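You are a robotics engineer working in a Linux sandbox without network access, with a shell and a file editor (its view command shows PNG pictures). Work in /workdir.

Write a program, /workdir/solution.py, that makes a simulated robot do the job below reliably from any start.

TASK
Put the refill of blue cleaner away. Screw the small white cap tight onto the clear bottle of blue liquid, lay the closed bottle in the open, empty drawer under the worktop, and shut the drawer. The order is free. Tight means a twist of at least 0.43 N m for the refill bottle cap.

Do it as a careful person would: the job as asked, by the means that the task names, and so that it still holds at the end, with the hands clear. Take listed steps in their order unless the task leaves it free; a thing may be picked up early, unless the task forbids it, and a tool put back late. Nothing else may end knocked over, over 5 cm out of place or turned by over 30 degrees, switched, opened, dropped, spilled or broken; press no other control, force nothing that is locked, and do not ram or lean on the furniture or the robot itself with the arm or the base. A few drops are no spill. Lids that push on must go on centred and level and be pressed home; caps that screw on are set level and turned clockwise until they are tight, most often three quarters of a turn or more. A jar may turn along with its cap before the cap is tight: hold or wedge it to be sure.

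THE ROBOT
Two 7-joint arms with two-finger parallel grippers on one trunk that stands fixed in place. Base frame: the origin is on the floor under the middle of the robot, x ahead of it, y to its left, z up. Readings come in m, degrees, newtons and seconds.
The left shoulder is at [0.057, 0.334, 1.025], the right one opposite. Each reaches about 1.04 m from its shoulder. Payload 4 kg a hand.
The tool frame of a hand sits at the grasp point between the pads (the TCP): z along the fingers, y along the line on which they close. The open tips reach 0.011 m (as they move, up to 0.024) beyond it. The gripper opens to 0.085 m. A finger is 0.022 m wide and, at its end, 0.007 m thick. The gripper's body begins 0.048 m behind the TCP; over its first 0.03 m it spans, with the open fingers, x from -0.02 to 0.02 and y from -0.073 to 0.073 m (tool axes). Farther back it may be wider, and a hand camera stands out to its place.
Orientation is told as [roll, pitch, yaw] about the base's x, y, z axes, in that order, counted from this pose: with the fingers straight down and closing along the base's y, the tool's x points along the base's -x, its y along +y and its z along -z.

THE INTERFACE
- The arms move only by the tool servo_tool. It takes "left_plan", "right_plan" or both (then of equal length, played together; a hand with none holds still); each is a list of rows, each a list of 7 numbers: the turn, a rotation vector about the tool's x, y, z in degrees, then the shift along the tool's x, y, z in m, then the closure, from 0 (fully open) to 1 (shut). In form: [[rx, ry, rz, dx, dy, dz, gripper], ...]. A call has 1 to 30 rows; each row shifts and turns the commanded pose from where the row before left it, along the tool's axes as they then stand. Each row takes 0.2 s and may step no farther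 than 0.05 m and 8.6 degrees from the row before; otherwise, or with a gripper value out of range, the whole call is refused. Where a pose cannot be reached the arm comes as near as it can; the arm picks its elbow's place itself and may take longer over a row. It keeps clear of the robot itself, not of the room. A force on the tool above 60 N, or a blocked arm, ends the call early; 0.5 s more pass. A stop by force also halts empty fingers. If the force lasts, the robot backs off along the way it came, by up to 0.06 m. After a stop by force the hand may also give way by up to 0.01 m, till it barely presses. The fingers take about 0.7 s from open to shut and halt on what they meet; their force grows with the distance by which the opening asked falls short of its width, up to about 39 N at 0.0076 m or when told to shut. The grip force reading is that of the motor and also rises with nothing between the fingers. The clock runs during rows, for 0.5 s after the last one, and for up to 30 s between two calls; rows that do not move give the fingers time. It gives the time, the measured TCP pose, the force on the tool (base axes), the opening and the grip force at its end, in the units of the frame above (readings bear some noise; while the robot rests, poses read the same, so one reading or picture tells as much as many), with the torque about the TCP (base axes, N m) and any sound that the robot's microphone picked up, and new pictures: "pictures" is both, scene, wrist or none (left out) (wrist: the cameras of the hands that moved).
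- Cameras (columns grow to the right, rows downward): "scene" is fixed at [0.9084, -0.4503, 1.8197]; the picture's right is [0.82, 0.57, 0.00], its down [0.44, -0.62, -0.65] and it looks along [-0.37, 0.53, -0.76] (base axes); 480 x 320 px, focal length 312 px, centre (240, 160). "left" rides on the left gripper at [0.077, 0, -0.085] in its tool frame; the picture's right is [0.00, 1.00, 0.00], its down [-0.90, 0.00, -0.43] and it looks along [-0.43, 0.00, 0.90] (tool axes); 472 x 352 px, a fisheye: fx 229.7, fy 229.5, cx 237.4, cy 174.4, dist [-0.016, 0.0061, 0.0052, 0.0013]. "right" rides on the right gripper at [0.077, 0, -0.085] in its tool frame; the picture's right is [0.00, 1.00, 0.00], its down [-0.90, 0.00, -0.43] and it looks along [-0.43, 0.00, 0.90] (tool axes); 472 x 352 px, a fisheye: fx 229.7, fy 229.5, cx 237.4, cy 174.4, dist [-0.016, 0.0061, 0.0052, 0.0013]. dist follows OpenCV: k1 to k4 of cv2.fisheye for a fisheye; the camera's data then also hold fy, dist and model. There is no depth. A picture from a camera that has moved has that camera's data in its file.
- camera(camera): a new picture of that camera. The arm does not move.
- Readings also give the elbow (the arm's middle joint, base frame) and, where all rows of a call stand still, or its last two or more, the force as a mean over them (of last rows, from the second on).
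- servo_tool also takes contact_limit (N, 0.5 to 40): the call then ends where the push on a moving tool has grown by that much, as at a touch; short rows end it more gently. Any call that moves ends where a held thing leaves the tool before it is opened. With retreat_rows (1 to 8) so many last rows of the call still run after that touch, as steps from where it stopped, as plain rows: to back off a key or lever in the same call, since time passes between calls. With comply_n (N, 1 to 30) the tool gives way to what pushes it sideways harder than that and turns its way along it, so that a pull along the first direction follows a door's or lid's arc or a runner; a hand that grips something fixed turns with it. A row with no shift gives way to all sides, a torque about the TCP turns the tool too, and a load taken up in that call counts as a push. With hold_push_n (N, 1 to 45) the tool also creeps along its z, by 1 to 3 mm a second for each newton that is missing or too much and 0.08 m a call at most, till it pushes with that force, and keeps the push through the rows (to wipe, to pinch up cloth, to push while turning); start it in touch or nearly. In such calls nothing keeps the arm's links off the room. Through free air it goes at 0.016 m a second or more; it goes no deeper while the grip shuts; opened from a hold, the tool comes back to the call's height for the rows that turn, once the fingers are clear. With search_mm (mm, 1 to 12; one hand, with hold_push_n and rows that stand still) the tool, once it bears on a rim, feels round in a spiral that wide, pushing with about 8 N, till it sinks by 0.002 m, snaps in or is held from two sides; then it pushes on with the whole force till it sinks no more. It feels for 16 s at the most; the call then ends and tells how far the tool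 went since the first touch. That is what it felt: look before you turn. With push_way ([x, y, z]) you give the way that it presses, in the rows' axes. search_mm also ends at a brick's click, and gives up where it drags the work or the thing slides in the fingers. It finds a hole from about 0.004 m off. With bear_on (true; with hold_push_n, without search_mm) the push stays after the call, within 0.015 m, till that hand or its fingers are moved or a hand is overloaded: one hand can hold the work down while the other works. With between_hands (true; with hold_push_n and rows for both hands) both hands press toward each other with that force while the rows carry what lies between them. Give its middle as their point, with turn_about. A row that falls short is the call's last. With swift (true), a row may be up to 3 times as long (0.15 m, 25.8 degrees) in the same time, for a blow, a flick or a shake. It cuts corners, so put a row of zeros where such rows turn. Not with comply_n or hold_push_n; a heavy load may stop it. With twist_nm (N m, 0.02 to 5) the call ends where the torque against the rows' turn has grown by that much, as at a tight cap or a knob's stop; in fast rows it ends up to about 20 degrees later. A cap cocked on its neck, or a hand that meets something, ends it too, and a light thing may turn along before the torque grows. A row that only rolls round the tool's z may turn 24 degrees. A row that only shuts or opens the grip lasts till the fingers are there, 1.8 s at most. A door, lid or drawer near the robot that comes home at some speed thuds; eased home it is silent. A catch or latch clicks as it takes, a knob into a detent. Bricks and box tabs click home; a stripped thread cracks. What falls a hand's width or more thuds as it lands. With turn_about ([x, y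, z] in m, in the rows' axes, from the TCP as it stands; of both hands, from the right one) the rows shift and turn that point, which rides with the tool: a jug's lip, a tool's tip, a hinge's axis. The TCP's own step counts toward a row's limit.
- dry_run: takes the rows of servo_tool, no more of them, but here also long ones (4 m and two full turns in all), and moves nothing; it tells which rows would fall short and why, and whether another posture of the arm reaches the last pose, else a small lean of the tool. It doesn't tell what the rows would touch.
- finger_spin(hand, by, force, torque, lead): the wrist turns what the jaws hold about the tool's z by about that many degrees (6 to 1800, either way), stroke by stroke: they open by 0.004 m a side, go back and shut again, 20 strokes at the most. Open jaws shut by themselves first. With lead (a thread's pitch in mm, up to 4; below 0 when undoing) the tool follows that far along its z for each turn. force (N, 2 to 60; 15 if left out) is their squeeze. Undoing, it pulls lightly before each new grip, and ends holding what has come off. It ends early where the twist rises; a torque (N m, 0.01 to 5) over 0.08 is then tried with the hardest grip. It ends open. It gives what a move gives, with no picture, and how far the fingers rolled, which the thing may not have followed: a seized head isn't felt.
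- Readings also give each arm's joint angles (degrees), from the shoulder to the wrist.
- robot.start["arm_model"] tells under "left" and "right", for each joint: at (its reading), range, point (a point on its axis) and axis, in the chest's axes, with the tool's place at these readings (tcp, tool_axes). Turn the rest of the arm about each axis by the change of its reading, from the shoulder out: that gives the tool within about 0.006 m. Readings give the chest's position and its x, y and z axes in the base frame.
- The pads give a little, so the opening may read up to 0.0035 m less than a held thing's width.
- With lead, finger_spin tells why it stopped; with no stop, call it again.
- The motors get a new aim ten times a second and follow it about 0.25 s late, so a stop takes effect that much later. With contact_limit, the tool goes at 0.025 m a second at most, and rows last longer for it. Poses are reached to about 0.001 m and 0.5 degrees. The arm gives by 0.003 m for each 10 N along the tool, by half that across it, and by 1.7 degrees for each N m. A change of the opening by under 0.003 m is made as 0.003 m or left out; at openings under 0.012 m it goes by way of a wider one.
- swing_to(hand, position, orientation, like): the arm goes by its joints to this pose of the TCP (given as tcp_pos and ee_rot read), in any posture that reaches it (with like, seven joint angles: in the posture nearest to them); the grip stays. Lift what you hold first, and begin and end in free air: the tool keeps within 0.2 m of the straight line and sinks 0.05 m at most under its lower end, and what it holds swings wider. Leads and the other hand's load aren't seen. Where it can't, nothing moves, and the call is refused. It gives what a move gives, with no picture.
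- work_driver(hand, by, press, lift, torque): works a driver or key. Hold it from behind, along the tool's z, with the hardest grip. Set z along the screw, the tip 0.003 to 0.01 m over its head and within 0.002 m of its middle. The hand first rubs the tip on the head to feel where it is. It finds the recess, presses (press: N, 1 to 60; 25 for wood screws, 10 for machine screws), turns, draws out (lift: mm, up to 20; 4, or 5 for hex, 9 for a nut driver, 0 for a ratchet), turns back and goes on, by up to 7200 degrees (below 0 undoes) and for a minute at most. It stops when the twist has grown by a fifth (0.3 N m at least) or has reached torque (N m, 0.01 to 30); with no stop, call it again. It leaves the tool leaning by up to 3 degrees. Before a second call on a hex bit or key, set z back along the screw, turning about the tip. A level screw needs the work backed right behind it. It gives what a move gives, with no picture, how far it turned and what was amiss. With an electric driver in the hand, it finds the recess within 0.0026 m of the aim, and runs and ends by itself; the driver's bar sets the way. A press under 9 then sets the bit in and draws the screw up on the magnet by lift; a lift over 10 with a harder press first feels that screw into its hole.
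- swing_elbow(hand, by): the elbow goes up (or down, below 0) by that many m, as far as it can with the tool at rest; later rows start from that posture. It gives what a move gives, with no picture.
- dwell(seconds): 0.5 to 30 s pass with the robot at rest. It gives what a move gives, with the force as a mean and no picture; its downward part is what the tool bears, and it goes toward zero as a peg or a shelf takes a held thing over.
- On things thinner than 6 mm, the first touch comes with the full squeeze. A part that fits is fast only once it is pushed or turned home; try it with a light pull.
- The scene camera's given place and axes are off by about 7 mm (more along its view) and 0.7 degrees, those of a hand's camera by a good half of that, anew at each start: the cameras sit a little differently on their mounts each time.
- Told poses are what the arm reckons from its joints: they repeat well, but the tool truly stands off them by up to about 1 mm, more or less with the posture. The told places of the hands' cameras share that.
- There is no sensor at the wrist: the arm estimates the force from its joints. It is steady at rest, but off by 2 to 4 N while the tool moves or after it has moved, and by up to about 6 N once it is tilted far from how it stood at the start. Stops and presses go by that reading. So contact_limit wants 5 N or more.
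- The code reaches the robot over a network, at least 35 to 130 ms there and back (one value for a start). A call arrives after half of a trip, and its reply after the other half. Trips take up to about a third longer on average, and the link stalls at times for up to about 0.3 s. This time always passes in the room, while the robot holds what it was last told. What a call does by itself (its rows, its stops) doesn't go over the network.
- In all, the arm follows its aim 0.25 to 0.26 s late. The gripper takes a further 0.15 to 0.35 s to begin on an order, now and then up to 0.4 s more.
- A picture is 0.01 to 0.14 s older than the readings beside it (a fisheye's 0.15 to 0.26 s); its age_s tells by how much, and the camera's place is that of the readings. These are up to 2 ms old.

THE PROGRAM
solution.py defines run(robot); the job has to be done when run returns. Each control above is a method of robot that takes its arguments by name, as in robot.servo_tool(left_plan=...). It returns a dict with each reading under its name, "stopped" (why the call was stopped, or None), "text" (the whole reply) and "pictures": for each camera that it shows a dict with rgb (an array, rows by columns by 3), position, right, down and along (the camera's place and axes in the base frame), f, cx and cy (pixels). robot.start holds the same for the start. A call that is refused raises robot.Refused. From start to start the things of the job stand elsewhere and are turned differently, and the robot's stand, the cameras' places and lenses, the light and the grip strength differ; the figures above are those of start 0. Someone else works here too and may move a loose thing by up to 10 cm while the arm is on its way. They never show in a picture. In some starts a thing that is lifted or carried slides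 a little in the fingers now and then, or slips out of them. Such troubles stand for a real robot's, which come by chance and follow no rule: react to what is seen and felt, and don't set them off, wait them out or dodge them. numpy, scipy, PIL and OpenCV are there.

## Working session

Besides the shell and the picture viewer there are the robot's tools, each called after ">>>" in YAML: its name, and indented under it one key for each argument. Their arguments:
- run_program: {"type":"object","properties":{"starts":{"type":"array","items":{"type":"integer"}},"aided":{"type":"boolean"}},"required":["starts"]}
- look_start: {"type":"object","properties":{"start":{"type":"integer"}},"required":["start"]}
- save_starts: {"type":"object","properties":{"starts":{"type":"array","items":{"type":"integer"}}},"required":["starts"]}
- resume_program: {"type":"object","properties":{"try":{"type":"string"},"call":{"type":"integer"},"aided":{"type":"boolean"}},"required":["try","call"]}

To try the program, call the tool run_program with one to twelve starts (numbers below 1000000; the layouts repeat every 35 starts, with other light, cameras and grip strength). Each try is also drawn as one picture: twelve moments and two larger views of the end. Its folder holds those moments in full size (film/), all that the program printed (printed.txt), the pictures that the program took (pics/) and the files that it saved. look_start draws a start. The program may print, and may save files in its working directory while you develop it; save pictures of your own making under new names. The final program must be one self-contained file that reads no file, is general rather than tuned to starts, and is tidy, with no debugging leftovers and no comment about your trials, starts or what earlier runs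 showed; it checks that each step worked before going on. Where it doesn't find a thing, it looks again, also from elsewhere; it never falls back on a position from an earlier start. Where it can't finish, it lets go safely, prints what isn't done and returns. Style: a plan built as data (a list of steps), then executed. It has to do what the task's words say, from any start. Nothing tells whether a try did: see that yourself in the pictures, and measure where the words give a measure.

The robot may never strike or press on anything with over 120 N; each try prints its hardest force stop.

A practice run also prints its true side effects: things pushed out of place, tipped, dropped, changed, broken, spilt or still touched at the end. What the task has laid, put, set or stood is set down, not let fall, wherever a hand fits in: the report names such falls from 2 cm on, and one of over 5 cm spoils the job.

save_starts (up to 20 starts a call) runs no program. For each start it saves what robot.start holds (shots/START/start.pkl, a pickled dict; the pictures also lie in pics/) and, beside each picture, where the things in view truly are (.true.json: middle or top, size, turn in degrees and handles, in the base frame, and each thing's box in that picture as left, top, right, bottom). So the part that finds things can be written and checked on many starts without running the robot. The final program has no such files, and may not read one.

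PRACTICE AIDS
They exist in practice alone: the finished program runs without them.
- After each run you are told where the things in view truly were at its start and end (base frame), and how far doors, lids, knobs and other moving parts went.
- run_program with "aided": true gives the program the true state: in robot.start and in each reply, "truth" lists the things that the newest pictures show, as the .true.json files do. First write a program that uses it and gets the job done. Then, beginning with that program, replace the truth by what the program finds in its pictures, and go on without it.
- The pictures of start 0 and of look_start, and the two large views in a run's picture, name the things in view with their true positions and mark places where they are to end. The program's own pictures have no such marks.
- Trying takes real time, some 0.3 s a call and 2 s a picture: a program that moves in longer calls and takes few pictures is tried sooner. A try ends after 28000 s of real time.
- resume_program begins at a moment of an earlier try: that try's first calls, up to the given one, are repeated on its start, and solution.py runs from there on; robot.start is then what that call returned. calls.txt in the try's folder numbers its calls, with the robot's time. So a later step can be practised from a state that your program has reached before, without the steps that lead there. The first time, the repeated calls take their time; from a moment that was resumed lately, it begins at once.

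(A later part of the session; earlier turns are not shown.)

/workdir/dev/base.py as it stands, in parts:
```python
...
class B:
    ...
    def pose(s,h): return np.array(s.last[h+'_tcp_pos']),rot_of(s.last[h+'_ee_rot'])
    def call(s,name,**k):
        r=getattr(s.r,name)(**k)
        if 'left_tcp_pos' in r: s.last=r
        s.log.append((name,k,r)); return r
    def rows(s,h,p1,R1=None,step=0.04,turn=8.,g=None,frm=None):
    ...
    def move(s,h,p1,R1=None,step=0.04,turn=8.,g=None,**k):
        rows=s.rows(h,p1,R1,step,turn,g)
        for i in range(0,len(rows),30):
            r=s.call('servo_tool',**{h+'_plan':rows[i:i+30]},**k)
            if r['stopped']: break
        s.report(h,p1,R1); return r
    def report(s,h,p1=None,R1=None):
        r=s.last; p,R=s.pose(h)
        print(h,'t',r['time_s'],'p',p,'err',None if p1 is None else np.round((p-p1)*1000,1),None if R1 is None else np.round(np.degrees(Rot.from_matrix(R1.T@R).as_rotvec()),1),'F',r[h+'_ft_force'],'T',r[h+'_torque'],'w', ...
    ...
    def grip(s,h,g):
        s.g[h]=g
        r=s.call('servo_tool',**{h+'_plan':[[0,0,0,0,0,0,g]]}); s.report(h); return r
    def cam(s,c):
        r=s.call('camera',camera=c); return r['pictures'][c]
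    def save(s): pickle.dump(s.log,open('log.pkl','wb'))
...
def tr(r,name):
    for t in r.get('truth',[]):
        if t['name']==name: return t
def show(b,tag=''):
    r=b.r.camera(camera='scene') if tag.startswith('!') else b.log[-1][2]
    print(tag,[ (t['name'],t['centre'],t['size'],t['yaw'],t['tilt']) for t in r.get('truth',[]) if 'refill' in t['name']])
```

View /workdir/dev/m2.png

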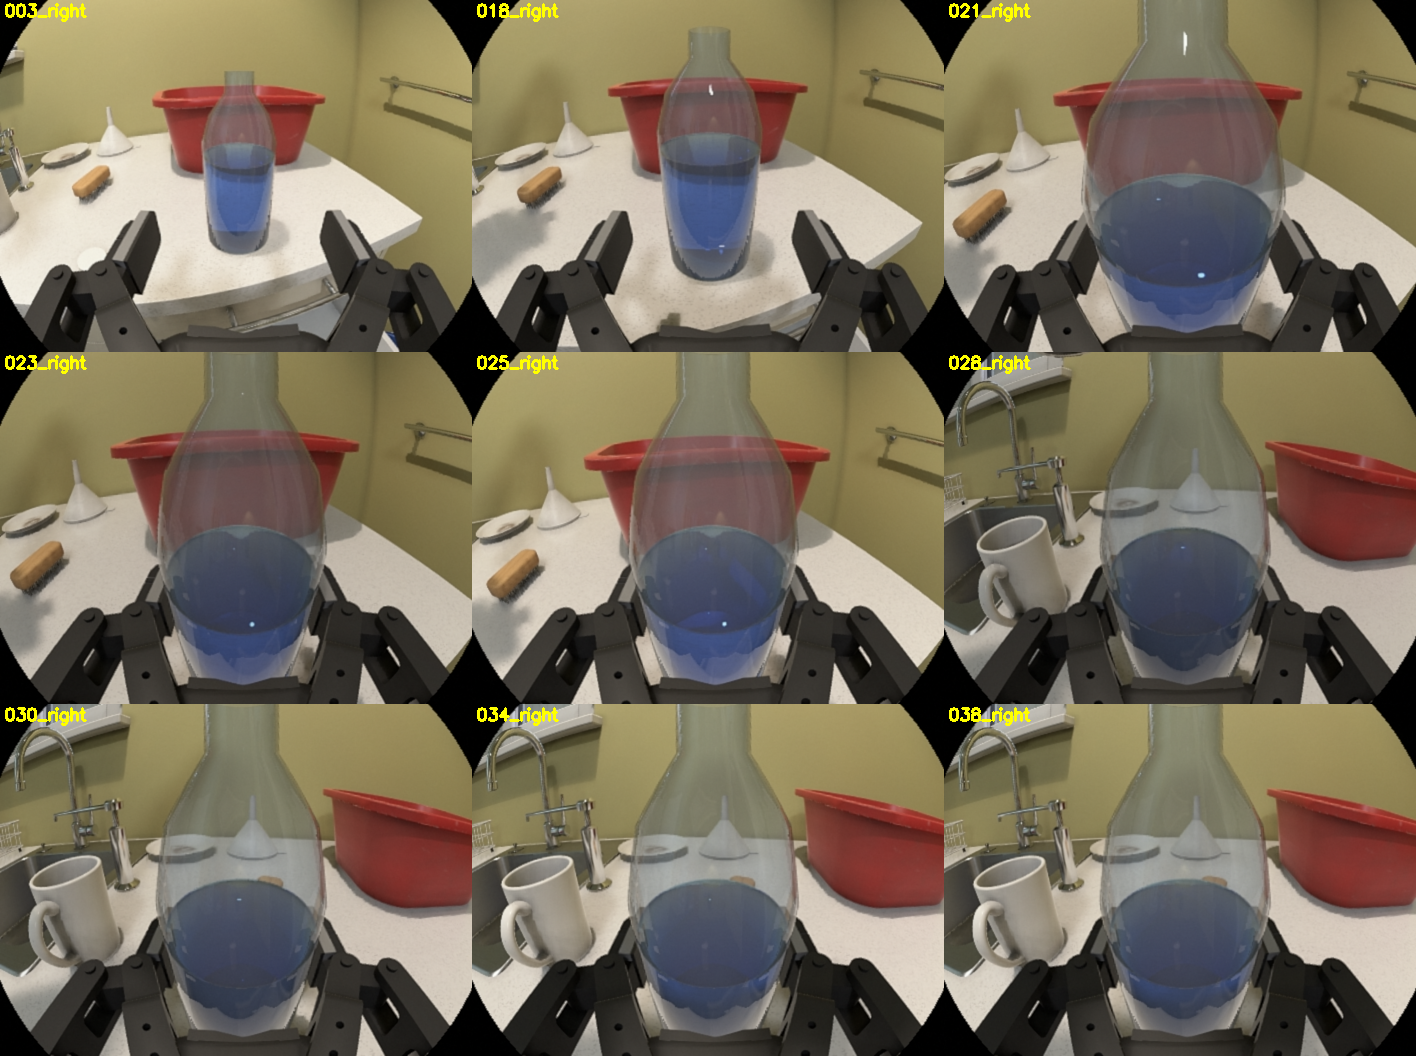

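View /workdir/dev/m1.png

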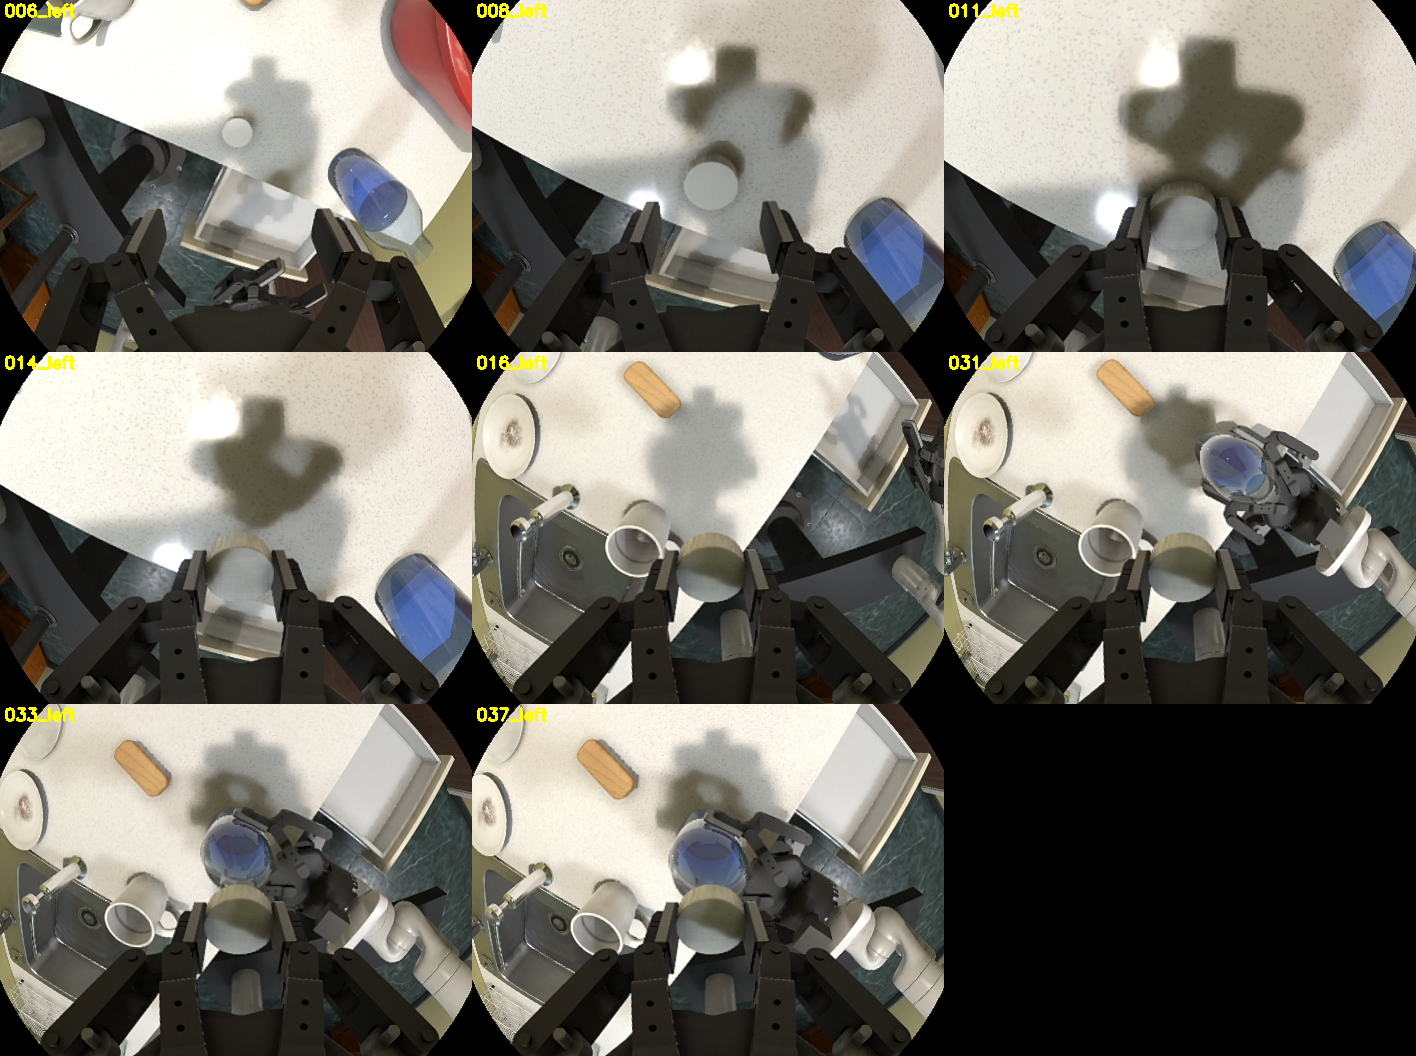

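```bash
cd /workdir; cat >> dev/base.py <<'E'
def extra(r): print('  EXTRA',{k:v for k,v in r.items() if k not in('text','truth','pictures') and not k.startswith(('left_','right_','chest'))})
E
cat > dev/e3.py <<'E'
def run(robot):
    b=B(robot); b.last=robot.dwell(seconds=0.5); b.g={'left':1.,'right':1.}
    try:
        p,R=b.pose('left')
        r=b.move('left',p-[0,0,0.03],R,step=0.002,contact_limit=6); extra(r); show(b)
        r=b.call('servo_tool',left_plan=[[0,0,0,0,0,0,1]]*5,hold_push_n=8); b.report('left');b.report('right');extra(r); show(b)
        for i in range(4):
            r=b.call('finger_spin',hand='left',by=120,force=20,torque=0.55,lead=3); b.report('left');b.report('right');extra(r); show(b,'!')
        print(r['text'])
        b.cam('left')
    finally:
        b.save()
E
cat dev/base.py dev/e3.py > solution.py
```

```text
(no output)
```

>>> resume_program:
  try: "003_start1"
  call: 33
  aided: true

```text
start 1: the program ran to its end; ended at 117 s after 12 calls; force stops 0; side effects: refill bottle is still touched; picture: runs/004_start1/film.png
truly, at the start (base frame, m): refill bottle middle [0.745, 0.039, 1.006], turned 99.0 degrees; second sink unit drawer inside top [0.669, -0.116, 0.622], turned -45.0 degrees; second sink unit drawer middle [0.623, -0.162, 0.643], slid to 0.4 (shut 0.0, open 0.475); refill bottle cap middle [0.603, 0.15, 0.918], turned 45.0 degrees; tea mug middle [0.501, 0.387, 0.957], turned -125.0 degrees
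truly, at the end (base frame, m): refill bottle middle [0.579, 0.223, 1.006], turned 124.0 degrees; second sink unit drawer inside top [0.669, -0.116, 0.622], turned -45.0 degrees; second sink unit drawer middle [0.623, -0.162, 0.643], slid to 0.4 (shut 0.0, open 0.475); refill bottle cap middle [0.579, 0.223, 1.098], turned -37.0 degrees; nail brush middle [0.708, 0.326, 0.927], turned 25.0 degrees; tea mug middle [0.501, 0.387, 0.957], turned -125.0 degrees; soap pump middle [0.578, 0.551, 1.045], slid to -0.0 (shut 0.0, open 0.013); top sink unit drawer middle [0.906, 0.121, 0.788], slid to 0.0 (shut 0.0, open 0.475); funnel middle [0.883, 0.5, 0.972], turned -45.0 degrees; saucer middle [0.757, 0.615, 0.92], turned 45.0 degrees; washing up bowl middle [1.019, 0.198, 0.985], turned -45.0 degrees
truly, parts that move: second sink unit drawer slides from 0 (shut) to 475 (open) mm: 400 at the start, 400 to 400 on the way, 400 at the end; top sink unit drawer slides from 0 (shut) to 475 (open) mm: 0 at the start, 0 to 0 on the way, 0 at the end; soap pump slides from 0 (shut) to 13 (open) mm: -0 at the start, -0 to -0 on the way, -0 at the end
[0.579, 0.224, 1.006], [0.074, 0.072, 0.192], 121.0, 0), ('refill bottle cap', [0.579, 0.224, 1.099], [0.039, 0.039, 0.016], 80.0, 0)]
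left t 103.8 p [0.5793 0.2241 1.111 ] err None None F [1.0, -1.0, 1.7] T [-0.01, 0.1, 0.1] w 0.0579 0.1 q [1.1, 32.7, -23.1, 52.2, 12.7, 96.9, 76.9] el [0.285, 0.3321, 1.38] stop the twist at the wrist rose to the torque asked for
right t 103.8 p [0.5803 0.2256 1.0018] err None None F [4.5, 1.9, -4.0] T [-0.3, 0.24, 0.66] w 0.0608 27.4 q [41.8, 51.4, -6.2, 105.4, 2.6, -66.7, 3.9] el [0.3089, -0.1149, 1.288] stop the twist at the wrist rose to the torque asked for
  EXTRA {'stopped': 'the twist at the wrist rose to the torque asked for', 'time_s': 103.8, 'fingers rolled': 84.0, 'strokes': 3}
! [('refill bottle', [0.579, 0.223, 1.006], [0.074, 0.072, 0.192], 124.0, 0), ('refill bottle cap', [0.579, 0.223, 1.098], [0.039, 0.039, 0.016], -32.0, 0)]
left t 117.0 p [0.5794 0.2245 1.1111] err None None F [0.7, -1.3, 3.1] T [0.22, 0.16, 0.0] w 0.0579 0.0 q [0.8, 33.0, -23.7, 51.7, 13.1, 97.4, 80.7] el [0.2869, 0.333, 1.3788] stop the twist at the wrist rose to the torque asked for
right t 117.0 p [0.5803 0.2256 1.0018] err None None F [3.7, 2.5, -3.3] T [-0.45, 0.05, 0.64] w 0.0605 27.4 q [41.8, 51.4, -6.2, 105.4, 2.6, -66.7, 3.9] el [0.3089, -0.1149, 1.288] stop the twist at the wrist rose to the torque asked for
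  EXTRA {'stopped': 'the twist at the wrist rose to the torque asked for', 'time_s': 117.0, 'fingers rolled': 2.0, 'strokes': 2}
! [('refill bottle', [0.579, 0.223, 1.006], [0.074, 0.072, 0.192], 124.0, 0), ('refill bottle cap', [0.579, 0.223, 1.098], [0.039, 0.039, 0.016], -37.0, 0)]
time_s: 117.0
left_tcp_pos: [0.5794, 0.2245, 1.1111]
left_ee_rot: [0.0, -0.3, 79.9]
left_ft_force: [0.7, -1.3, 3.1]
left_mean force: [0.78, -1.06, 2.92]
left_torque: [0.22, 0.16, 0.0]
left_width: 0.0579
left_finger_force: 0.0
left_joint angles: [0.8, 33.0, -23.7, 51.7, 13.1, 97.4, 80.7]
left_elbow: [0.2869, 0.333, 1.3788]
right_tcp_pos: [0.5803, 0.2256, 1.0018]
right_ee_rot: [165.4, 89.9, 33.4]
right_ft_force: [3.7, 2.5, -3.3]
right_mean force: [3.82, 2.28, -3.22]
right_torque: [-0.45, 0.05, 0.64]
right_width: 0.0605
right_finger_force: 27.4
right_joint angles: [41.8, 51.4, -6.2, 105.4, 2.6, -66.7, 3.9]
right_elbow: [0.3089, -0.1149, 1.288]
chest position: [0.0003, 0.0001, 1.0249]
chest axes: [[1.0, 0.0, -0.0001], [0.0, 1.0, 0.0], [0.0001, 0.0, 1.0]]
fingers rolled: 2.0
strokes: 2
stopped: the twist at the wrist rose to the torque asked for
```

```bash
cd /workdir; grep -E "^(left|right) t|^!? \[|posture|EXTRA" runs/004_start1/printed.txt | cut -c1-330; cat runs/004_start1/calls.txt | tail -12
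```

```text
left t 52.0 p [0.5791 0.2238 1.1173] err [ 0.6 -0.1 15.4] [ 0.1  0.1 -0.1] F [-0.1, -0.7, 3.6] T [0.05, -0.03, 0.21] w 0.0384 30.1 q [3.9, 32.3, -16.7, 50.6, 8.9, 98.1, -1.5] el [0.2831, 0.321, 1.3819] stop stopped in row 11 (left hand): the force on the tool changed by as much as was asked; the commanded pose now lies on the ro
  EXTRA {'stopped': "stopped in row 11 (left hand): the force on the tool changed by as much as was asked; the commanded pose now lies on the row's line, as far along as the tool got", 'time_s': 52.0, "left joints allow a turn about the tool's z of": [190.0, -190.0], 'stopped in row 11 (left hand)': "the force on the tool change
 [('refill bottle', [0.58, 0.224, 1.006], [0.074, 0.072, 0.192], 121.0, 0), ('refill bottle cap', [0.579, 0.224, 1.101], [0.039, 0.039, 0.016], -40.0, 0)]
left t 53.6 p [0.5791 0.2239 1.1172] err None None F [1.1, 1.1, 8.5] T [-0.35, 0.23, 0.26] w 0.0384 30.7 q [3.8, 32.1, -16.7, 50.9, 8.9, 97.8, -1.5] el [0.2821, 0.321, 1.3822] stop None
right t 53.6 p [0.5804 0.2255 1.0019] err None None F [5.5, 2.1, -2.6] T [-0.35, 0.26, 0.66] w 0.0611 28.6 q [41.7, 51.3, -6.2, 105.4, 2.8, -66.5, 3.7] el [0.309, -0.1159, 1.2878] stop None
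  EXTRA {'stopped': None, 'time_s': 53.6, "left joints allow a turn about the tool's z of": [190.0, -190.0]}
 [('refill bottle', [0.58, 0.224, 1.006], [0.074, 0.072, 0.192], 121.0, 0), ('refill bottle cap', [0.579, 0.224, 1.101], [0.039, 0.039, 0.016], -41.0, 0)]
left t 61.8 p [0.5791 0.2243 1.1124] err None None F [2.3, 1.1, 2.1] T [-0.23, 0.13, 0.16] w 0.0576 0.1 q [-3.4, 34.7, -34.4, 51.2, 19.1, 98.7, 112.2] el [0.2959, 0.351, 1.3729] stop None
right t 61.8 p [0.5804 0.2256 1.002 ] err None None F [5.1, 1.3, -3.5] T [-0.46, 0.22, 0.78] w 0.0611 29.1 q [41.7, 51.4, -6.2, 105.4, 2.9, -66.7, 3.8] el [0.309, -0.1159, 1.2878] stop None
  EXTRA {'stopped': None, 'time_s': 61.8, 'fingers rolled': 120.0, 'strokes': 2}
! [('refill bottle', [0.58, 0.224, 1.006], [0.074, 0.072, 0.192], 121.0, 0), ('refill bottle cap', [0.579, 0.224, 1.1], [0.039, 0.039, 0.016], -160.0, 0)]
left t 79.0 p [0.5792 0.2244 1.1112] err None None F [1.7, 1.1, 0.9] T [-0.44, 0.26, 0.09] w 0.0568 0.0 q [-2.9, 34.1, -32.7, 51.9, 18.2, 97.8, 112.4] el [0.2929, 0.348, 1.375] stop None
right t 79.0 p [0.5803 0.2255 1.0019] err None None F [5.2, 2.4, -3.6] T [-0.21, -0.07, 0.8] w 0.0611 28.9 q [41.7, 51.4, -6.2, 105.4, 2.9, -66.7, 3.8] el [0.309, -0.1159, 1.2878] stop None
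  EXTRA {'stopped': None, 'time_s': 79.0, 'fingers rolled': 120.0, 'strokes': 2}
! [('refill bottle', [0.579, 0.224, 1.006], [0.074, 0.072, 0.192], 121.0, 0), ('refill bottle cap', [0.579, 0.224, 1.099], [0.039, 0.039, 0.016], 80.0, 0)]
left t 103.8 p [0.5793 0.2241 1.111 ] err None None F [1.0, -1.0, 1.7] T [-0.01, 0.1, 0.1] w 0.0579 0.1 q [1.1, 32.7, -23.1, 52.2, 12.7, 96.9, 76.9] el [0.285, 0.3321, 1.38] stop the twist at the wrist rose to the torque asked for
right t 103.8 p [0.5803 0.2256 1.0018] err None None F [4.5, 1.9, -4.0] T [-0.3, 0.24, 0.66] w 0.0608 27.4 q [41.8, 51.4, -6.2, 105.4, 2.6, -66.7, 3.9] el [0.3089, -0.1149, 1.288] stop the twist at the wrist rose to the torque asked for
  EXTRA {'stopped': 'the twist at the wrist rose to the torque asked for', 'time_s': 103.8, 'fingers rolled': 84.0, 'strokes': 3}
! [('refill bottle', [0.579, 0.223, 1.006], [0.074, 0.072, 0.192], 124.0, 0), ('refill bottle cap', [0.579, 0.223, 1.098], [0.039, 0.039, 0.016], -32.0, 0)]
left t 117.0 p [0.5794 0.2245 1.1111] err None None F [0.7, -1.3, 3.1] T [0.22, 0.16, 0.0] w 0.0579 0.0 q [0.8, 33.0, -23.7, 51.7, 13.1, 97.4, 80.7] el [0.2869, 0.333, 1.3788] stop the twist at the wrist rose to the torque asked for
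right t 117.0 p [0.5803 0.2256 1.0018] err None None F [3.7, 2.5, -3.3] T [-0.45, 0.05, 0.64] w 0.0605 27.4 q [41.8, 51.4, -6.2, 105.4, 2.6, -66.7, 3.9] el [0.3089, -0.1149, 1.288] stop the twist at the wrist rose to the torque asked for
  EXTRA {'stopped': 'the twist at the wrist rose to the torque asked for', 'time_s': 117.0, 'fingers rolled': 2.0, 'strokes': 2}
! [('refill bottle', [0.579, 0.223, 1.006], [0.074, 0.072, 0.192], 124.0, 0), ('refill bottle cap', [0.579, 0.223, 1.098], [0.039, 0.039, 0.016], -37.0, 0)]
34 49.3 s dwell
35 52.0 s servo_tool
36 53.6 s servo_tool
37 61.8 s finger_spin
38 61.9 s camera
39 79.0 s finger_spin
40 79.1 s camera
41 103.8 s finger_spin
42 103.9 s camera
43 117.0 s finger_spin
44 117.0 s camera
45 117.1 s camera
```

```bash
cd /workdir; cat > dev/e4.py <<'E'
def run(robot):
    b=B(robot); b.last=robot.dwell(seconds=0.5); b.g={'left':1.,'right':1.}
    def rep(r):
        s=b.r.camera(camera='scene') if not r.get('truth') else r
        c,bo=tr(s,'refill bottle cap'),tr(s,'refill bottle')
        print('yaw',r['left_ee_rot'][2],'z',r['left_tcp_pos'][2],'TL',r['left_torque'][2],'TR',r['right_torque'][2],'w',r['left_width'],r['left_finger_force'],'cap',c['yaw'],c['centre'][2],'bot',bo['yaw'],r['stopped'],r.get('sound'),[k for k in r if 'sound' in k or 'heard' in k])
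    try:
        p,R=b.pose('left')
        r=b.move('left',p+[0,0,0.003],R,g=0.33)
        r=b.grip('left',1.); rep(r)
        for i in range(40):
            r=b.call('servo_tool',left_plan=[[0,0,3,0,0,0,1],[0,0,0,0,0,0,1]]); rep(r)
    finally:
        b.save()
E
cat dev/base.py dev/e4.py > solution.py
```

```text
(no output)
```

>>> resume_program:
  try: "004_start1"
  call: 40
  aided: true

```text
start 1: the program ran to its end; ended at 122 s after 43 calls; force stops 0; side effects: refill bottle is still touched; refill bottle/cap is still touched; picture: runs/005_start1/film.png
truly, at the start (base frame, m): refill bottle middle [0.745, 0.039, 1.006], turned 99.0 degrees; second sink unit drawer inside top [0.669, -0.116, 0.622], turned -45.0 degrees; second sink unit drawer middle [0.623, -0.162, 0.643], slid to 0.4 (shut 0.0, open 0.475); refill bottle cap middle [0.603, 0.15, 0.918], turned 45.0 degrees; tea mug middle [0.501, 0.387, 0.957], turned -125.0 degrees
truly, at the end (base frame, m): refill bottle middle [0.574, 0.224, 1.007], turned 122.0 degrees; second sink unit drawer inside top [0.669, -0.116, 0.622], turned -45.0 degrees; second sink unit drawer middle [0.623, -0.162, 0.643], slid to 0.4 (shut 0.0, open 0.475); refill bottle cap middle [0.57, 0.223, 1.099], turned -11.0 degrees; nail brush middle [0.708, 0.326, 0.927], turned 25.0 degrees; tea mug middle [0.501, 0.387, 0.957], turned -125.0 degrees; soap pump middle [0.578, 0.551, 1.045], slid to -0.0 (shut 0.0, open 0.013); top sink unit drawer middle [0.906, 0.121, 0.788], slid to 0.0 (shut 0.0, open 0.475); funnel middle [0.883, 0.5, 0.972], turned -45.0 degrees; saucer middle [0.757, 0.615, 0.92], turned 45.0 degrees; washing up bowl middle [1.019, 0.198, 0.985],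 turned -45.0 degrees
truly, parts that move: second sink unit drawer slides from 0 (shut) to 475 (open) mm: 400 at the start, 400 to 400 on the way, 400 at the end; soap pump slides from 0 (shut) to 13 (open) mm: -0 at the start, -0 to -0 on the way, -0 at the end; top sink unit drawer slides from 0 (shut) to 475 (open) mm: 0 at the start, 0 to 0 on the way, 0 at the end
z 1.1134 TL 0.09 TR 0.71 w 0.0387 30.6 cap 44.0 1.099 bot 122.0 None None []
yaw 5.8 z 1.1133 TL 0.19 TR 0.71 w 0.0387 30.3 cap 41.0 1.098 bot 122.0 None None []
yaw 2.7 z 1.1133 TL 0.03 TR 0.7 w 0.0387 30.3 cap 38.0 1.098 bot 122.0 None None []
yaw 0.3 z 1.1132 TL 0.24 TR 0.7 w 0.0387 30.4 cap 36.0 1.098 bot 122.0 None None []
yaw -2.9 z 1.1132 TL 0.12 TR 0.51 w 0.0387 30.2 cap 33.0 1.098 bot 122.0 None None []
yaw -6.0 z 1.1131 TL -0.1 TR 0.62 w 0.0387 30.6 cap 29.0 1.098 bot 122.0 None None []
yaw -9.2 z 1.1132 TL 0.12 TR 0.6 w 0.0387 30.4 cap 26.0 1.098 bot 122.0 None None []
yaw -11.8 z 1.1131 TL -0.04 TR 0.51 w 0.0387 30.3 cap 24.0 1.098 bot 122.0 None None []
yaw -15.1 z 1.1131 TL 0.13 TR 0.62 w 0.0387 29.8 cap 20.0 1.098 bot 122.0 None None []
yaw -18.2 z 1.1129 TL 0.11 TR 0.58 w 0.0387 30.5 cap 17.0 1.098 bot 122.0 None None []
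yaw -21.2 z 1.113 TL 0.18 TR 0.83 w 0.0387 30.6 cap 14.0 1.098 bot 122.0 None None []
yaw -24.2 z 1.1131 TL 0.15 TR 0.67 w 0.0387 30.6 cap 11.0 1.098 bot 122.0 None None []
yaw -27.2 z 1.113 TL 0.28 TR 0.62 w 0.0387 30.7 cap 8.0 1.098 bot 122.0 None None []
yaw -29.8 z 1.1128 TL 0.03 TR 0.71 w 0.0387 30.7 cap 6.0 1.098 bot 122.0 None None []
yaw -33.1 z 1.113 TL 0.04 TR 0.86 w 0.0387 30.5 cap 2.0 1.098 bot 122.0 None None []
yaw -36.1 z 1.113 TL 0.14 TR 0.82 w 0.0387 30.4 cap -1.0 1.098 bot 122.0 None None []
yaw -39.2 z 1.1132 TL 0.14 TR 0.9 w 0.0387 30.4 cap -4.0 1.098 bot 122.0 None None []
yaw -41.8 z 1.1128 TL -0.03 TR 0.56 w 0.0387 30.6 cap -6.0 1.098 bot 122.0 None None []
yaw -41.8 z 1.1128 TL -0.04 TR 0.56 w 0.0387 31.2 cap -6.0 1.098 bot 122.0 None None []
yaw -42.2 z 1.1128 TL -0.08 TR 0.55 w 0.0387 30.6 cap -7.0 1.098 bot 122.0 None None []
yaw -43.0 z 1.1128 TL -0.15 TR 0.52 w 0.0387 30.7 cap -8.0 1.098 bot 122.0 None None []
yaw -43.5 z 1.1129 TL -0.04 TR 0.55 w 0.0387 30.3 cap -8.0 1.098 bot 122.0 None None []
yaw -43.8 z 1.1129 TL 0.0 TR 0.47 w 0.0387 30.9 cap -8.0 1.098 bot 122.0 None None []
yaw -44.5 z 1.1133 TL 0.11 TR 0.54 w 0.0387 30.9 cap -9.0 1.099 bot 122.0 None None []
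yaw -45.1 z 1.1133 TL 0.25 TR 0.55 w 0.0387 30.7 cap -9.0 1.099 bot 122.0 None None []
yaw -45.4 z 1.1135 TL 0.22 TR 0.57 w 0.0387 29.9 cap -10.0 1.099 bot 122.0 None None []
yaw -46.2 z 1.1137 TL 0.09 TR 0.63 w 0.0387 30.8 cap -10.0 1.099 bot 122.0 None None []
yaw -46.8 z 1.1135 TL 0.18 TR 0.69 w 0.0387 31.1 cap -11.0 1.099 bot 122.0 None None []
yaw -47.4 z 1.1138 TL 0.1 TR 0.7 w 0.0387 30.8 cap -11.0 1.099 bot 122.0 None None []
```

```bash
cd /workdir; cat > dev/e4.py <<'E'
def run(robot):
    b=B(robot); b.last=robot.dwell(seconds=0.5); b.g={'left':0.2,'right':1.}
    def rep(r):
        s=b.r.camera(camera='scene') if not r.get('truth') else r
        c,bo=tr(s,'refill bottle cap'),tr(s,'refill bottle')
        print('yaw',r['left_ee_rot'][2],r['left_joint angles'][6],'z',r['left_tcp_pos'][2],'TL',r['left_torque'][2],'TR',r['right_torque'][2],'w',r['left_width'],r['left_finger_force'],'cap',c['yaw'],c['centre'][2],'bot',bo['yaw'],r['stopped'],[(k,r[k]) for k in r if 'sound' in k or 'heard' in k or 'mean' in k and 'left' in k])
    try:
        p,R=b.pose('left')
        b.call('servo_tool',left_plan=[[0,0,-20,0,0,-0.0004,0.2]]*8)
        r=b.grip('left',1.); rep(r)
        r=b.call('servo_tool',left_plan=[[0,0,5,0,0,0,1]]*18); rep(r)
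        for i in range(28):
            r=b.call('servo_tool',left_plan=[[0,0,3,0,0,0,1],[0,0,0,0,0,0,1],[0,0,0,0,0,0,1]]); rep(r)
    finally:
        b.save()
E
cat dev/base.py dev/e4.py > solution.py
```

```text
(no output)
```

>>> resume_program:
  try: "004_start1"
  call: 40
  aided: true

```text
start 1: the program ran to its end; ended at 122 s after 32 calls; force stops 0; side effects: refill bottle is still touched; refill bottle/cap is still touched; picture: runs/006_start1/film.png
truly, at the start (base frame, m): refill bottle middle [0.745, 0.039, 1.006], turned 99.0 degrees; second sink unit drawer inside top [0.669, -0.116, 0.622], turned -45.0 degrees; second sink unit drawer middle [0.623, -0.162, 0.643], slid to 0.4 (shut 0.0, open 0.475); refill bottle cap middle [0.603, 0.15, 0.918], turned 45.0 degrees; tea mug middle [0.501, 0.387, 0.957], turned -125.0 degrees
truly, at the end (base frame, m): refill bottle middle [0.579, 0.224, 1.006], turned 120.0 degrees; second sink unit drawer inside top [0.669, -0.116, 0.622], turned -45.0 degrees; second sink unit drawer middle [0.623, -0.162, 0.643], slid to 0.4 (shut 0.0, open 0.475); refill bottle cap middle [0.577, 0.223, 1.098], turned -43.0 degrees; nail brush middle [0.708, 0.326, 0.927], turned 25.0 degrees; tea mug middle [0.501, 0.387, 0.957], turned -125.0 degrees; soap pump middle [0.578, 0.551, 1.045], slid to -0.0 (shut 0.0, open 0.013); top sink unit drawer middle [0.906, 0.121, 0.788], slid to 0.0 (shut 0.0, open 0.475); funnel middle [0.883, 0.5, 0.972], turned -45.0 degrees; saucer middle [0.757, 0.615, 0.92], turned 45.0 degrees; washing up bowl middle [1.019, 0.198, 0.985], turned -45.0 degrees
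truly, parts that move: second sink unit drawer slides from 0 (shut) to 475 (open) mm: 400 at the start, 400 to 400 on the way, 400 at the end; soap pump slides from 0 (shut) to 13 (open) mm: -0 at the start, -0 to -0 on the way, -0 at the end; top sink unit drawer slides from 0 (shut) to 475 (open) mm: 0 at the start, 0 to 0 on the way, 0 at the end
87 30.9 cap -33.0 1.098 bot 120.0 None [('left_mean force', [1.78, -4.93, 1.39])]
yaw 86.1 86.9 z 1.113 TL 0.73 TR -0.2 w 0.0387 30.8 cap -36.0 1.098 bot 120.0 None [('left_mean force', [0.94, -3.81, 1.24])]
yaw 83.1 89.9 z 1.1127 TL 0.85 TR -0.1 w 0.0387 30.5 cap -37.0 1.098 bot 120.0 None [('left_mean force', [1.62, -3.12, 1.11])]
yaw 80.4 92.3 z 1.1126 TL 0.89 TR -0.15 w 0.0387 30.5 cap -39.0 1.098 bot 120.0 None [('left_mean force', [1.81, -3.64, 2.57])]
yaw 77.0 95.4 z 1.1126 TL 0.76 TR 0.08 w 0.0387 30.7 cap -39.0 1.098 bot 120.0 None [('left_mean force', [3.8, -2.94, 2.09])]
yaw 74.2 98.1 z 1.1128 TL 0.93 TR -0.19 w 0.0387 31.1 cap -42.0 1.098 bot 120.0 None [('left_mean force', [2.82, -0.51, 0.51])]
yaw 71.2 100.8 z 1.1126 TL 0.81 TR -0.11 w 0.0387 31.4 cap -42.0 1.098 bot 121.0 None [('left_mean force', [2.82, 0.12, 1.53])]
yaw 68.1 103.7 z 1.1127 TL 0.83 TR -0.1 w 0.0387 30.5 cap -43.0 1.098 bot 120.0 None [('left_mean force', [3.57, 0.14, 1.34])]
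yaw 64.8 106.7 z 1.113 TL 0.73 TR 0.02 w 0.0387 30.8 cap -42.0 1.098 bot 120.0 None [('left_mean force', [2.55, 0.52, 0.05])]
yaw 62.1 109.1 z 1.1125 TL 0.69 TR 0.2 w 0.0384 31.0 cap -42.0 1.098 bot 120.0 None [('left_mean force', [1.71, 1.68, 1.72])]
yaw 59.4 111.7 z 1.1129 TL 0.7 TR -0.2 w 0.0384 30.9 cap -43.0 1.098 bot 120.0 None [('left_mean force', [3.1, -0.14, 2.93])]
yaw 56.8 114.1 z 1.1128 TL 0.93 TR -0.32 w 0.0384 30.8 cap -43.0 1.098 bot 120.0 None [('left_mean force', [4.75, -0.45, 2.62])]
yaw 53.5 118.0 z 1.113 TL 1.04 TR -0.09 w 0.0387 30.6 cap -43.0 1.098 bot 120.0 None [('left_mean force', [5.0, 0.2, 1.31])]
yaw 50.1 121.1 z 1.1132 TL 0.95 TR -0.01 w 0.0387 30.7 cap -43.0 1.098 bot 120.0 None [('left_mean force', [4.08, -1.52, 0.9])]
yaw 47.5 123.6 z 1.113 TL 0.99 TR -0.36 w 0.0387 30.3 cap -43.0 1.098 bot 120.0 None [('left_mean force', [4.81, -2.7, 2.09])]
yaw 43.9 126.8 z 1.1131 TL 0.65 TR -0.16 w 0.0387 30.9 cap -43.0 1.098 bot 120.0 None [('left_mean force', [4.07, -0.67, 2.09])]
yaw 41.0 129.4 z 1.1132 TL 0.56 TR -0.14 w 0.0387 30.6 cap -43.0 1.098 bot 120.0 None [('left_mean force', [4.78, -0.8, 1.97])]
yaw 37.9 132.3 z 1.1132 TL 0.6 TR -0.1 w 0.0384 30.6 cap -42.0 1.098 bot 120.0 None [('left_mean force', [5.64, -1.74, 1.64])]
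yaw 35.1 134.9 z 1.1132 TL 0.83 TR -0.18 w 0.0384 30.7 cap -43.0 1.098 bot 120.0 None [('left_mean force', [3.67, -1.18, 2.33])]
yaw 32.6 137.2 z 1.1132 TL 0.88 TR -0.4 w 0.0384 30.9 cap -43.0 1.098 bot 120.0 None [('left_mean force', [4.51, -1.37, 2.82])]
```

```bash
cd /workdir; cut -c1-220 runs/006_start1/printed.txt
```

```text
left t 84.4 p [0.5791 0.225  1.113 ] err None None F [1.8, -1.3, 0.7] T [-0.2, 0.38, -0.01] w 0.0387 30.9 q [29.5, 33.1, 39.8, 53.7, -21.0, 98.7, -22.7] el [0.2659, 0.2212, 1.3749] stop None
yaw -155.3 -22.7 z 1.113 TL -0.01 TR 0.55 w 0.0387 30.9 cap 80.0 1.099 bot 122.0 None [('left_mean force', [1.31, -0.58, 0.6])]
yaw 114.6 60.8 z 1.1128 TL 0.16 TR 0.81 w 0.0387 30.8 cap -10.0 1.098 bot 122.0 None []
yaw 111.8 63.4 z 1.113 TL 0.07 TR 0.82 w 0.0387 30.9 cap -12.0 1.099 bot 122.0 None [('left_mean force', [1.11, -4.44, 1.94])]
yaw 108.8 66.1 z 1.1131 TL 0.15 TR 0.65 w 0.0387 30.8 cap -15.0 1.099 bot 121.0 None [('left_mean force', [1.52, -4.28, 2.56])]
yaw 106.0 68.8 z 1.1131 TL 0.13 TR 0.52 w 0.0387 31.1 cap -18.0 1.099 bot 121.0 None [('left_mean force', [1.8, -4.41, 0.95])]
yaw 103.2 71.2 z 1.1127 TL 0.2 TR 0.41 w 0.0387 30.6 cap -20.0 1.098 bot 121.0 None [('left_mean force', [0.44, -2.93, 1.37])]
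yaw 100.3 74.0 z 1.1128 TL 0.46 TR 0.41 w 0.0387 30.7 cap -23.0 1.098 bot 121.0 None [('left_mean force', [2.4, -5.06, 1.58])]
yaw 97.5 76.6 z 1.1128 TL 0.6 TR 0.29 w 0.0387 30.8 cap -26.0 1.098 bot 121.0 None [('left_mean force', [1.51, -3.78, -0.53])]
yaw 94.6 79.2 z 1.1128 TL 0.61 TR 0.15 w 0.0387 30.5 cap -28.0 1.098 bot 121.0 None [('left_mean force', [2.4, -2.53, 2.71])]
yaw 91.7 81.9 z 1.1128 TL 0.77 TR 0.01 w 0.0387 30.9 cap -31.0 1.098 bot 121.0 None [('left_mean force', [3.4, -4.54, 1.74])]
yaw 89.0 84.3 z 1.1127 TL 0.61 TR -0.06 w 0.0387 30.9 cap -33.0 1.098 bot 120.0 None [('left_mean force', [1.78, -4.93, 1.39])]
yaw 86.1 86.9 z 1.113 TL 0.73 TR -0.2 w 0.0387 30.8 cap -36.0 1.098 bot 120.0 None [('left_mean force', [0.94, -3.81, 1.24])]
yaw 83.1 89.9 z 1.1127 TL 0.85 TR -0.1 w 0.0387 30.5 cap -37.0 1.098 bot 120.0 None [('left_mean force', [1.62, -3.12, 1.11])]
yaw 80.4 92.3 z 1.1126 TL 0.89 TR -0.15 w 0.0387 30.5 cap -39.0 1.098 bot 120.0 None [('left_mean force', [1.81, -3.64, 2.57])]
yaw 77.0 95.4 z 1.1126 TL 0.76 TR 0.08 w 0.0387 30.7 cap -39.0 1.098 bot 120.0 None [('left_mean force', [3.8, -2.94, 2.09])]
yaw 74.2 98.1 z 1.1128 TL 0.93 TR -0.19 w 0.0387 31.1 cap -42.0 1.098 bot 120.0 None [('left_mean force', [2.82, -0.51, 0.51])]
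yaw 71.2 100.8 z 1.1126 TL 0.81 TR -0.11 w 0.0387 31.4 cap -42.0 1.098 bot 121.0 None [('left_mean force', [2.82, 0.12, 1.53])]
yaw 68.1 103.7 z 1.1127 TL 0.83 TR -0.1 w 0.0387 30.5 cap -43.0 1.098 bot 120.0 None [('left_mean force', [3.57, 0.14, 1.34])]
yaw 64.8 106.7 z 1.113 TL 0.73 TR 0.02 w 0.0387 30.8 cap -42.0 1.098 bot 120.0 None [('left_mean force', [2.55, 0.52, 0.05])]
yaw 62.1 109.1 z 1.1125 TL 0.69 TR 0.2 w 0.0384 31.0 cap -42.0 1.098 bot 120.0 None [('left_mean force', [1.71, 1.68, 1.72])]
yaw 59.4 111.7 z 1.1129 TL 0.7 TR -0.2 w 0.0384 30.9 cap -43.0 1.098 bot 120.0 None [('left_mean force', [3.1, -0.14, 2.93])]
yaw 56.8 114.1 z 1.1128 TL 0.93 TR -0.32 w 0.0384 30.8 cap -43.0 1.098 bot 120.0 None [('left_mean force', [4.75, -0.45, 2.62])]
yaw 53.5 118.0 z 1.113 TL 1.04 TR -0.09 w 0.0387 30.6 cap -43.0 1.098 bot 120.0 None [('left_mean force', [5.0, 0.2, 1.31])]
yaw 50.1 121.1 z 1.1132 TL 0.95 TR -0.01 w 0.0387 30.7 cap -43.0 1.098 bot 120.0 None [('left_mean force', [4.08, -1.52, 0.9])]
yaw 47.5 123.6 z 1.113 TL 0.99 TR -0.36 w 0.0387 30.3 cap -43.0 1.098 bot 120.0 None [('left_mean force', [4.81, -2.7, 2.09])]
yaw 43.9 126.8 z 1.1131 TL 0.65 TR -0.16 w 0.0387 30.9 cap -43.0 1.098 bot 120.0 None [('left_mean force', [4.07, -0.67, 2.09])]
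yaw 41.0 129.4 z 1.1132 TL 0.56 TR -0.14 w 0.0387 30.6 cap -43.0 1.098 bot 120.0 None [('left_mean force', [4.78, -0.8, 1.97])]
yaw 37.9 132.3 z 1.1132 TL 0.6 TR -0.1 w 0.0384 30.6 cap -42.0 1.098 bot 120.0 None [('left_mean force', [5.64, -1.74, 1.64])]
yaw 35.1 134.9 z 1.1132 TL 0.83 TR -0.18 w 0.0384 30.7 cap -43.0 1.098 bot 120.0 None [('left_mean force', [3.67, -1.18, 2.33])]
yaw 32.6 137.2 z 1.1132 TL 0.88 TR -0.4 w 0.0384 30.9 cap -43.0 1.098 bot 120.0 None [('left_mean force', [4.51, -1.37, 2.82])]
```

```bash
cd /workdir; cat > dev/e5.py <<'E'
def run(robot):
    b=B(robot); b.last=robot.dwell(seconds=0.5); b.g={'left':1.,'right':1.}
    p0,R=b.pose('left'); p0=p0+[0.0005,0,-0.003]
    def rep(tag,r):
        s=r
        c,bo=tr(s,'refill bottle cap'),tr(s,'refill bottle')
        print(tag,'tcp',np.round((np.array(r['left_tcp_pos'])-p0)*1000,1),'F',r['left_ft_force'],'cap',c['centre'],c['tilt'],'bot',bo['centre'],bo['tilt'],(r['stopped'] or '')[:150],'t',r['time_s'])
    try:
        for ax,off in [(0,.002),(1,.002),(0,-.002),(0,.003),(1,.003),(0,-.003),(1,-.003),(0,.005),(1,.005),(1,-0.007)]:
            p=p0+R[:,ax]*off
            b.call('servo_tool',left_plan=b.rows('left',p,R,step=0.01))
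            r=b.call('servo_tool',left_plan=b.rows('left',p-[0,0,0.02],R,step=0.002),contact_limit=6); rep(f'{ax} {off} touch',r)
            if r['left_tcp_pos'][2]>1.120:
                r=b.call('servo_tool',left_plan=[[0,0,0,0,0,0,1]]*3,hold_push_n=8,search_mm=7); rep('   search',r); print([(k,v) for k,v in r.items() if not k.startswith(('left','right','chest','truth','text','pic','stopped','time'))])
            q,_=b.pose('left')
            b.call('servo_tool',left_plan=b.rows('left',[q[0],q[1],p0[2]+0.003],R,step=0.004))
    finally:
        b.save()
E
cat dev/base.py dev/e5.py > solution.py
```

```text
(no output)
```

>>> resume_program:
  try: "003_start1"
  call: 33
  aided: true

```text
start 1: the program ran to its end; ended at 132 s after 36 calls; force stops 0; side effects: refill bottle is still touched; refill bottle/cap is still touched; picture: runs/007_start1/film.png
truly, at the start (base frame, m): refill bottle middle [0.745, 0.039, 1.006], turned 99.0 degrees; second sink unit drawer inside top [0.669, -0.116, 0.622], turned -45.0 degrees; second sink unit drawer middle [0.623, -0.162, 0.643], slid to 0.4 (shut 0.0, open 0.475); refill bottle cap middle [0.603, 0.15, 0.918], turned 45.0 degrees; tea mug middle [0.501, 0.387, 0.957], turned -125.0 degrees
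truly, at the end (base frame, m): refill bottle middle [0.58, 0.225, 1.006], turned 125.0 degrees; second sink unit drawer inside top [0.669, -0.116, 0.622], turned -45.0 degrees; second sink unit drawer middle [0.623, -0.162, 0.643], slid to 0.4 (shut 0.0, open 0.475); refill bottle cap middle [0.577, 0.226, 1.12], turned -42.0 degrees; nail brush middle [0.708, 0.326, 0.927], turned 25.0 degrees; tea mug middle [0.501, 0.387, 0.957], turned -125.0 degrees; soap pump middle [0.578, 0.551, 1.045], slid to -0.0 (shut 0.0, open 0.013); top sink unit drawer middle [0.906, 0.121, 0.788], slid to 0.0 (shut 0.0, open 0.475); funnel middle [0.883, 0.5, 0.972], turned -45.0 degrees; saucer middle [0.757, 0.615, 0.92], turned 45.0 degrees; washing up bowl middle [1.019, 0.198, 0.985], turned -45.0 degrees
truly, parts that move: second sink unit drawer slides from 0 (shut) to 475 (open) mm: 400 at the start, 400 to 400 on the way, 400 at the end; soap pump slides from 0 (shut) to 13 (open) mm: -0 at the start, -0 to -0 on the way, -0 at the end; top sink unit drawer slides from 0 (shut) to 475 (open) mm: 0 at the start, 0 to 0 on the way, 0 at the end
 0.224, 1.006] 1 stopped in row 11 (left hand): the force on the tool changed by as much as was asked; the commanded pose now lies on the row's line, as far along as t t 82.6
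1 -0.003 touch tcp [ 1.1  2.7 -6.4] F [-0.1, 1.2, 0.0] cap [0.58, 0.226, 1.11] 0 bot [0.579, 0.224, 1.006] 0 stopped in row 7 (left hand): the force on the tool changed by as much as was asked; the commanded pose now lies on the row's line, as far along as th t 87.2
   search tcp [  0.6   1.6 -15.7] F [1.0, -1.6, 2.2] cap [0.579, 0.225, 1.101] 0 bot [0.579, 0.224, 1.006] 0 stopped in row 3 (left hand): it sank and bears again, or is held from two sides; the commanded pose is now the measured one t 89.9
[('the left tool went since the first touch', [0.0, -0.001, -0.0091])]
0 0.005 touch tcp [ 4.6 -0.8 -6.1] F [0.3, -2.5, 2.1] cap [0.583, 0.223, 1.11] 0 bot [0.579, 0.225, 1.006] 0 stopped in row 6 (left hand): the force on the tool changed by as much as was asked; the commanded pose now lies on the row's line, as far along as th t 94.1
   search tcp [  0.8   1.6 -15.9] F [-0.3, -2.2, 4.0] cap [0.579, 0.225, 1.101] 0 bot [0.579, 0.225, 1.006] 0 stopped in row 3 (left hand): it sank and bears again, or is held from two sides; the commanded pose is now the measured one t 101.3
[('the left tool went since the first touch', [-0.0038, 0.0031, -0.0094])]
1 0.005 touch tcp [-1.3 -3.8 -5.2] F [1.1, 0.2, 1.6] cap [0.577, 0.22, 1.111] 0 bot [0.579, 0.225, 1.006] 0 stopped in row 5 (left hand): the force on the tool changed by as much as was asked; the commanded pose now lies on the row's line, as far along as th t 105.2
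   search tcp [  1.9   0.7 -15.7] F [1.9, -0.5, 2.1] cap [0.58, 0.224, 1.101] 0 bot [0.58, 0.225, 1.006] 0 stopped in row 3 (left hand): it sank and bears again, or is held from two sides; the commanded pose is now the measured one t 113.4
[('the left tool went since the first touch', [0.003, 0.0047, -0.0092])]
1 -0.007 touch tcp [ 1.8  6.6 -6.2] F [2.2, -2.1, 3.8] cap [0.58, 0.23, 1.11] 0 bot [0.58, 0.224, 1.006] 0 stopped in row 7 (left hand): the force on the tool changed by as much as was asked; the commanded pose now lies on the row's line, as far along as th t 117.8
   search tcp [ -1.1   2.4 -16.2] F [0.8, -1.8, 2.1] cap [0.577, 0.226, 1.1] 0 bot [0.58, 0.224, 1.006] 0 stopped in row 3 (left hand): it sank and bears again, or is held from two sides; the commanded pose is now the measured one t 129.9
[('the left tool went since the first touch', [-0.0028, -0.0036, -0.0099])]
```

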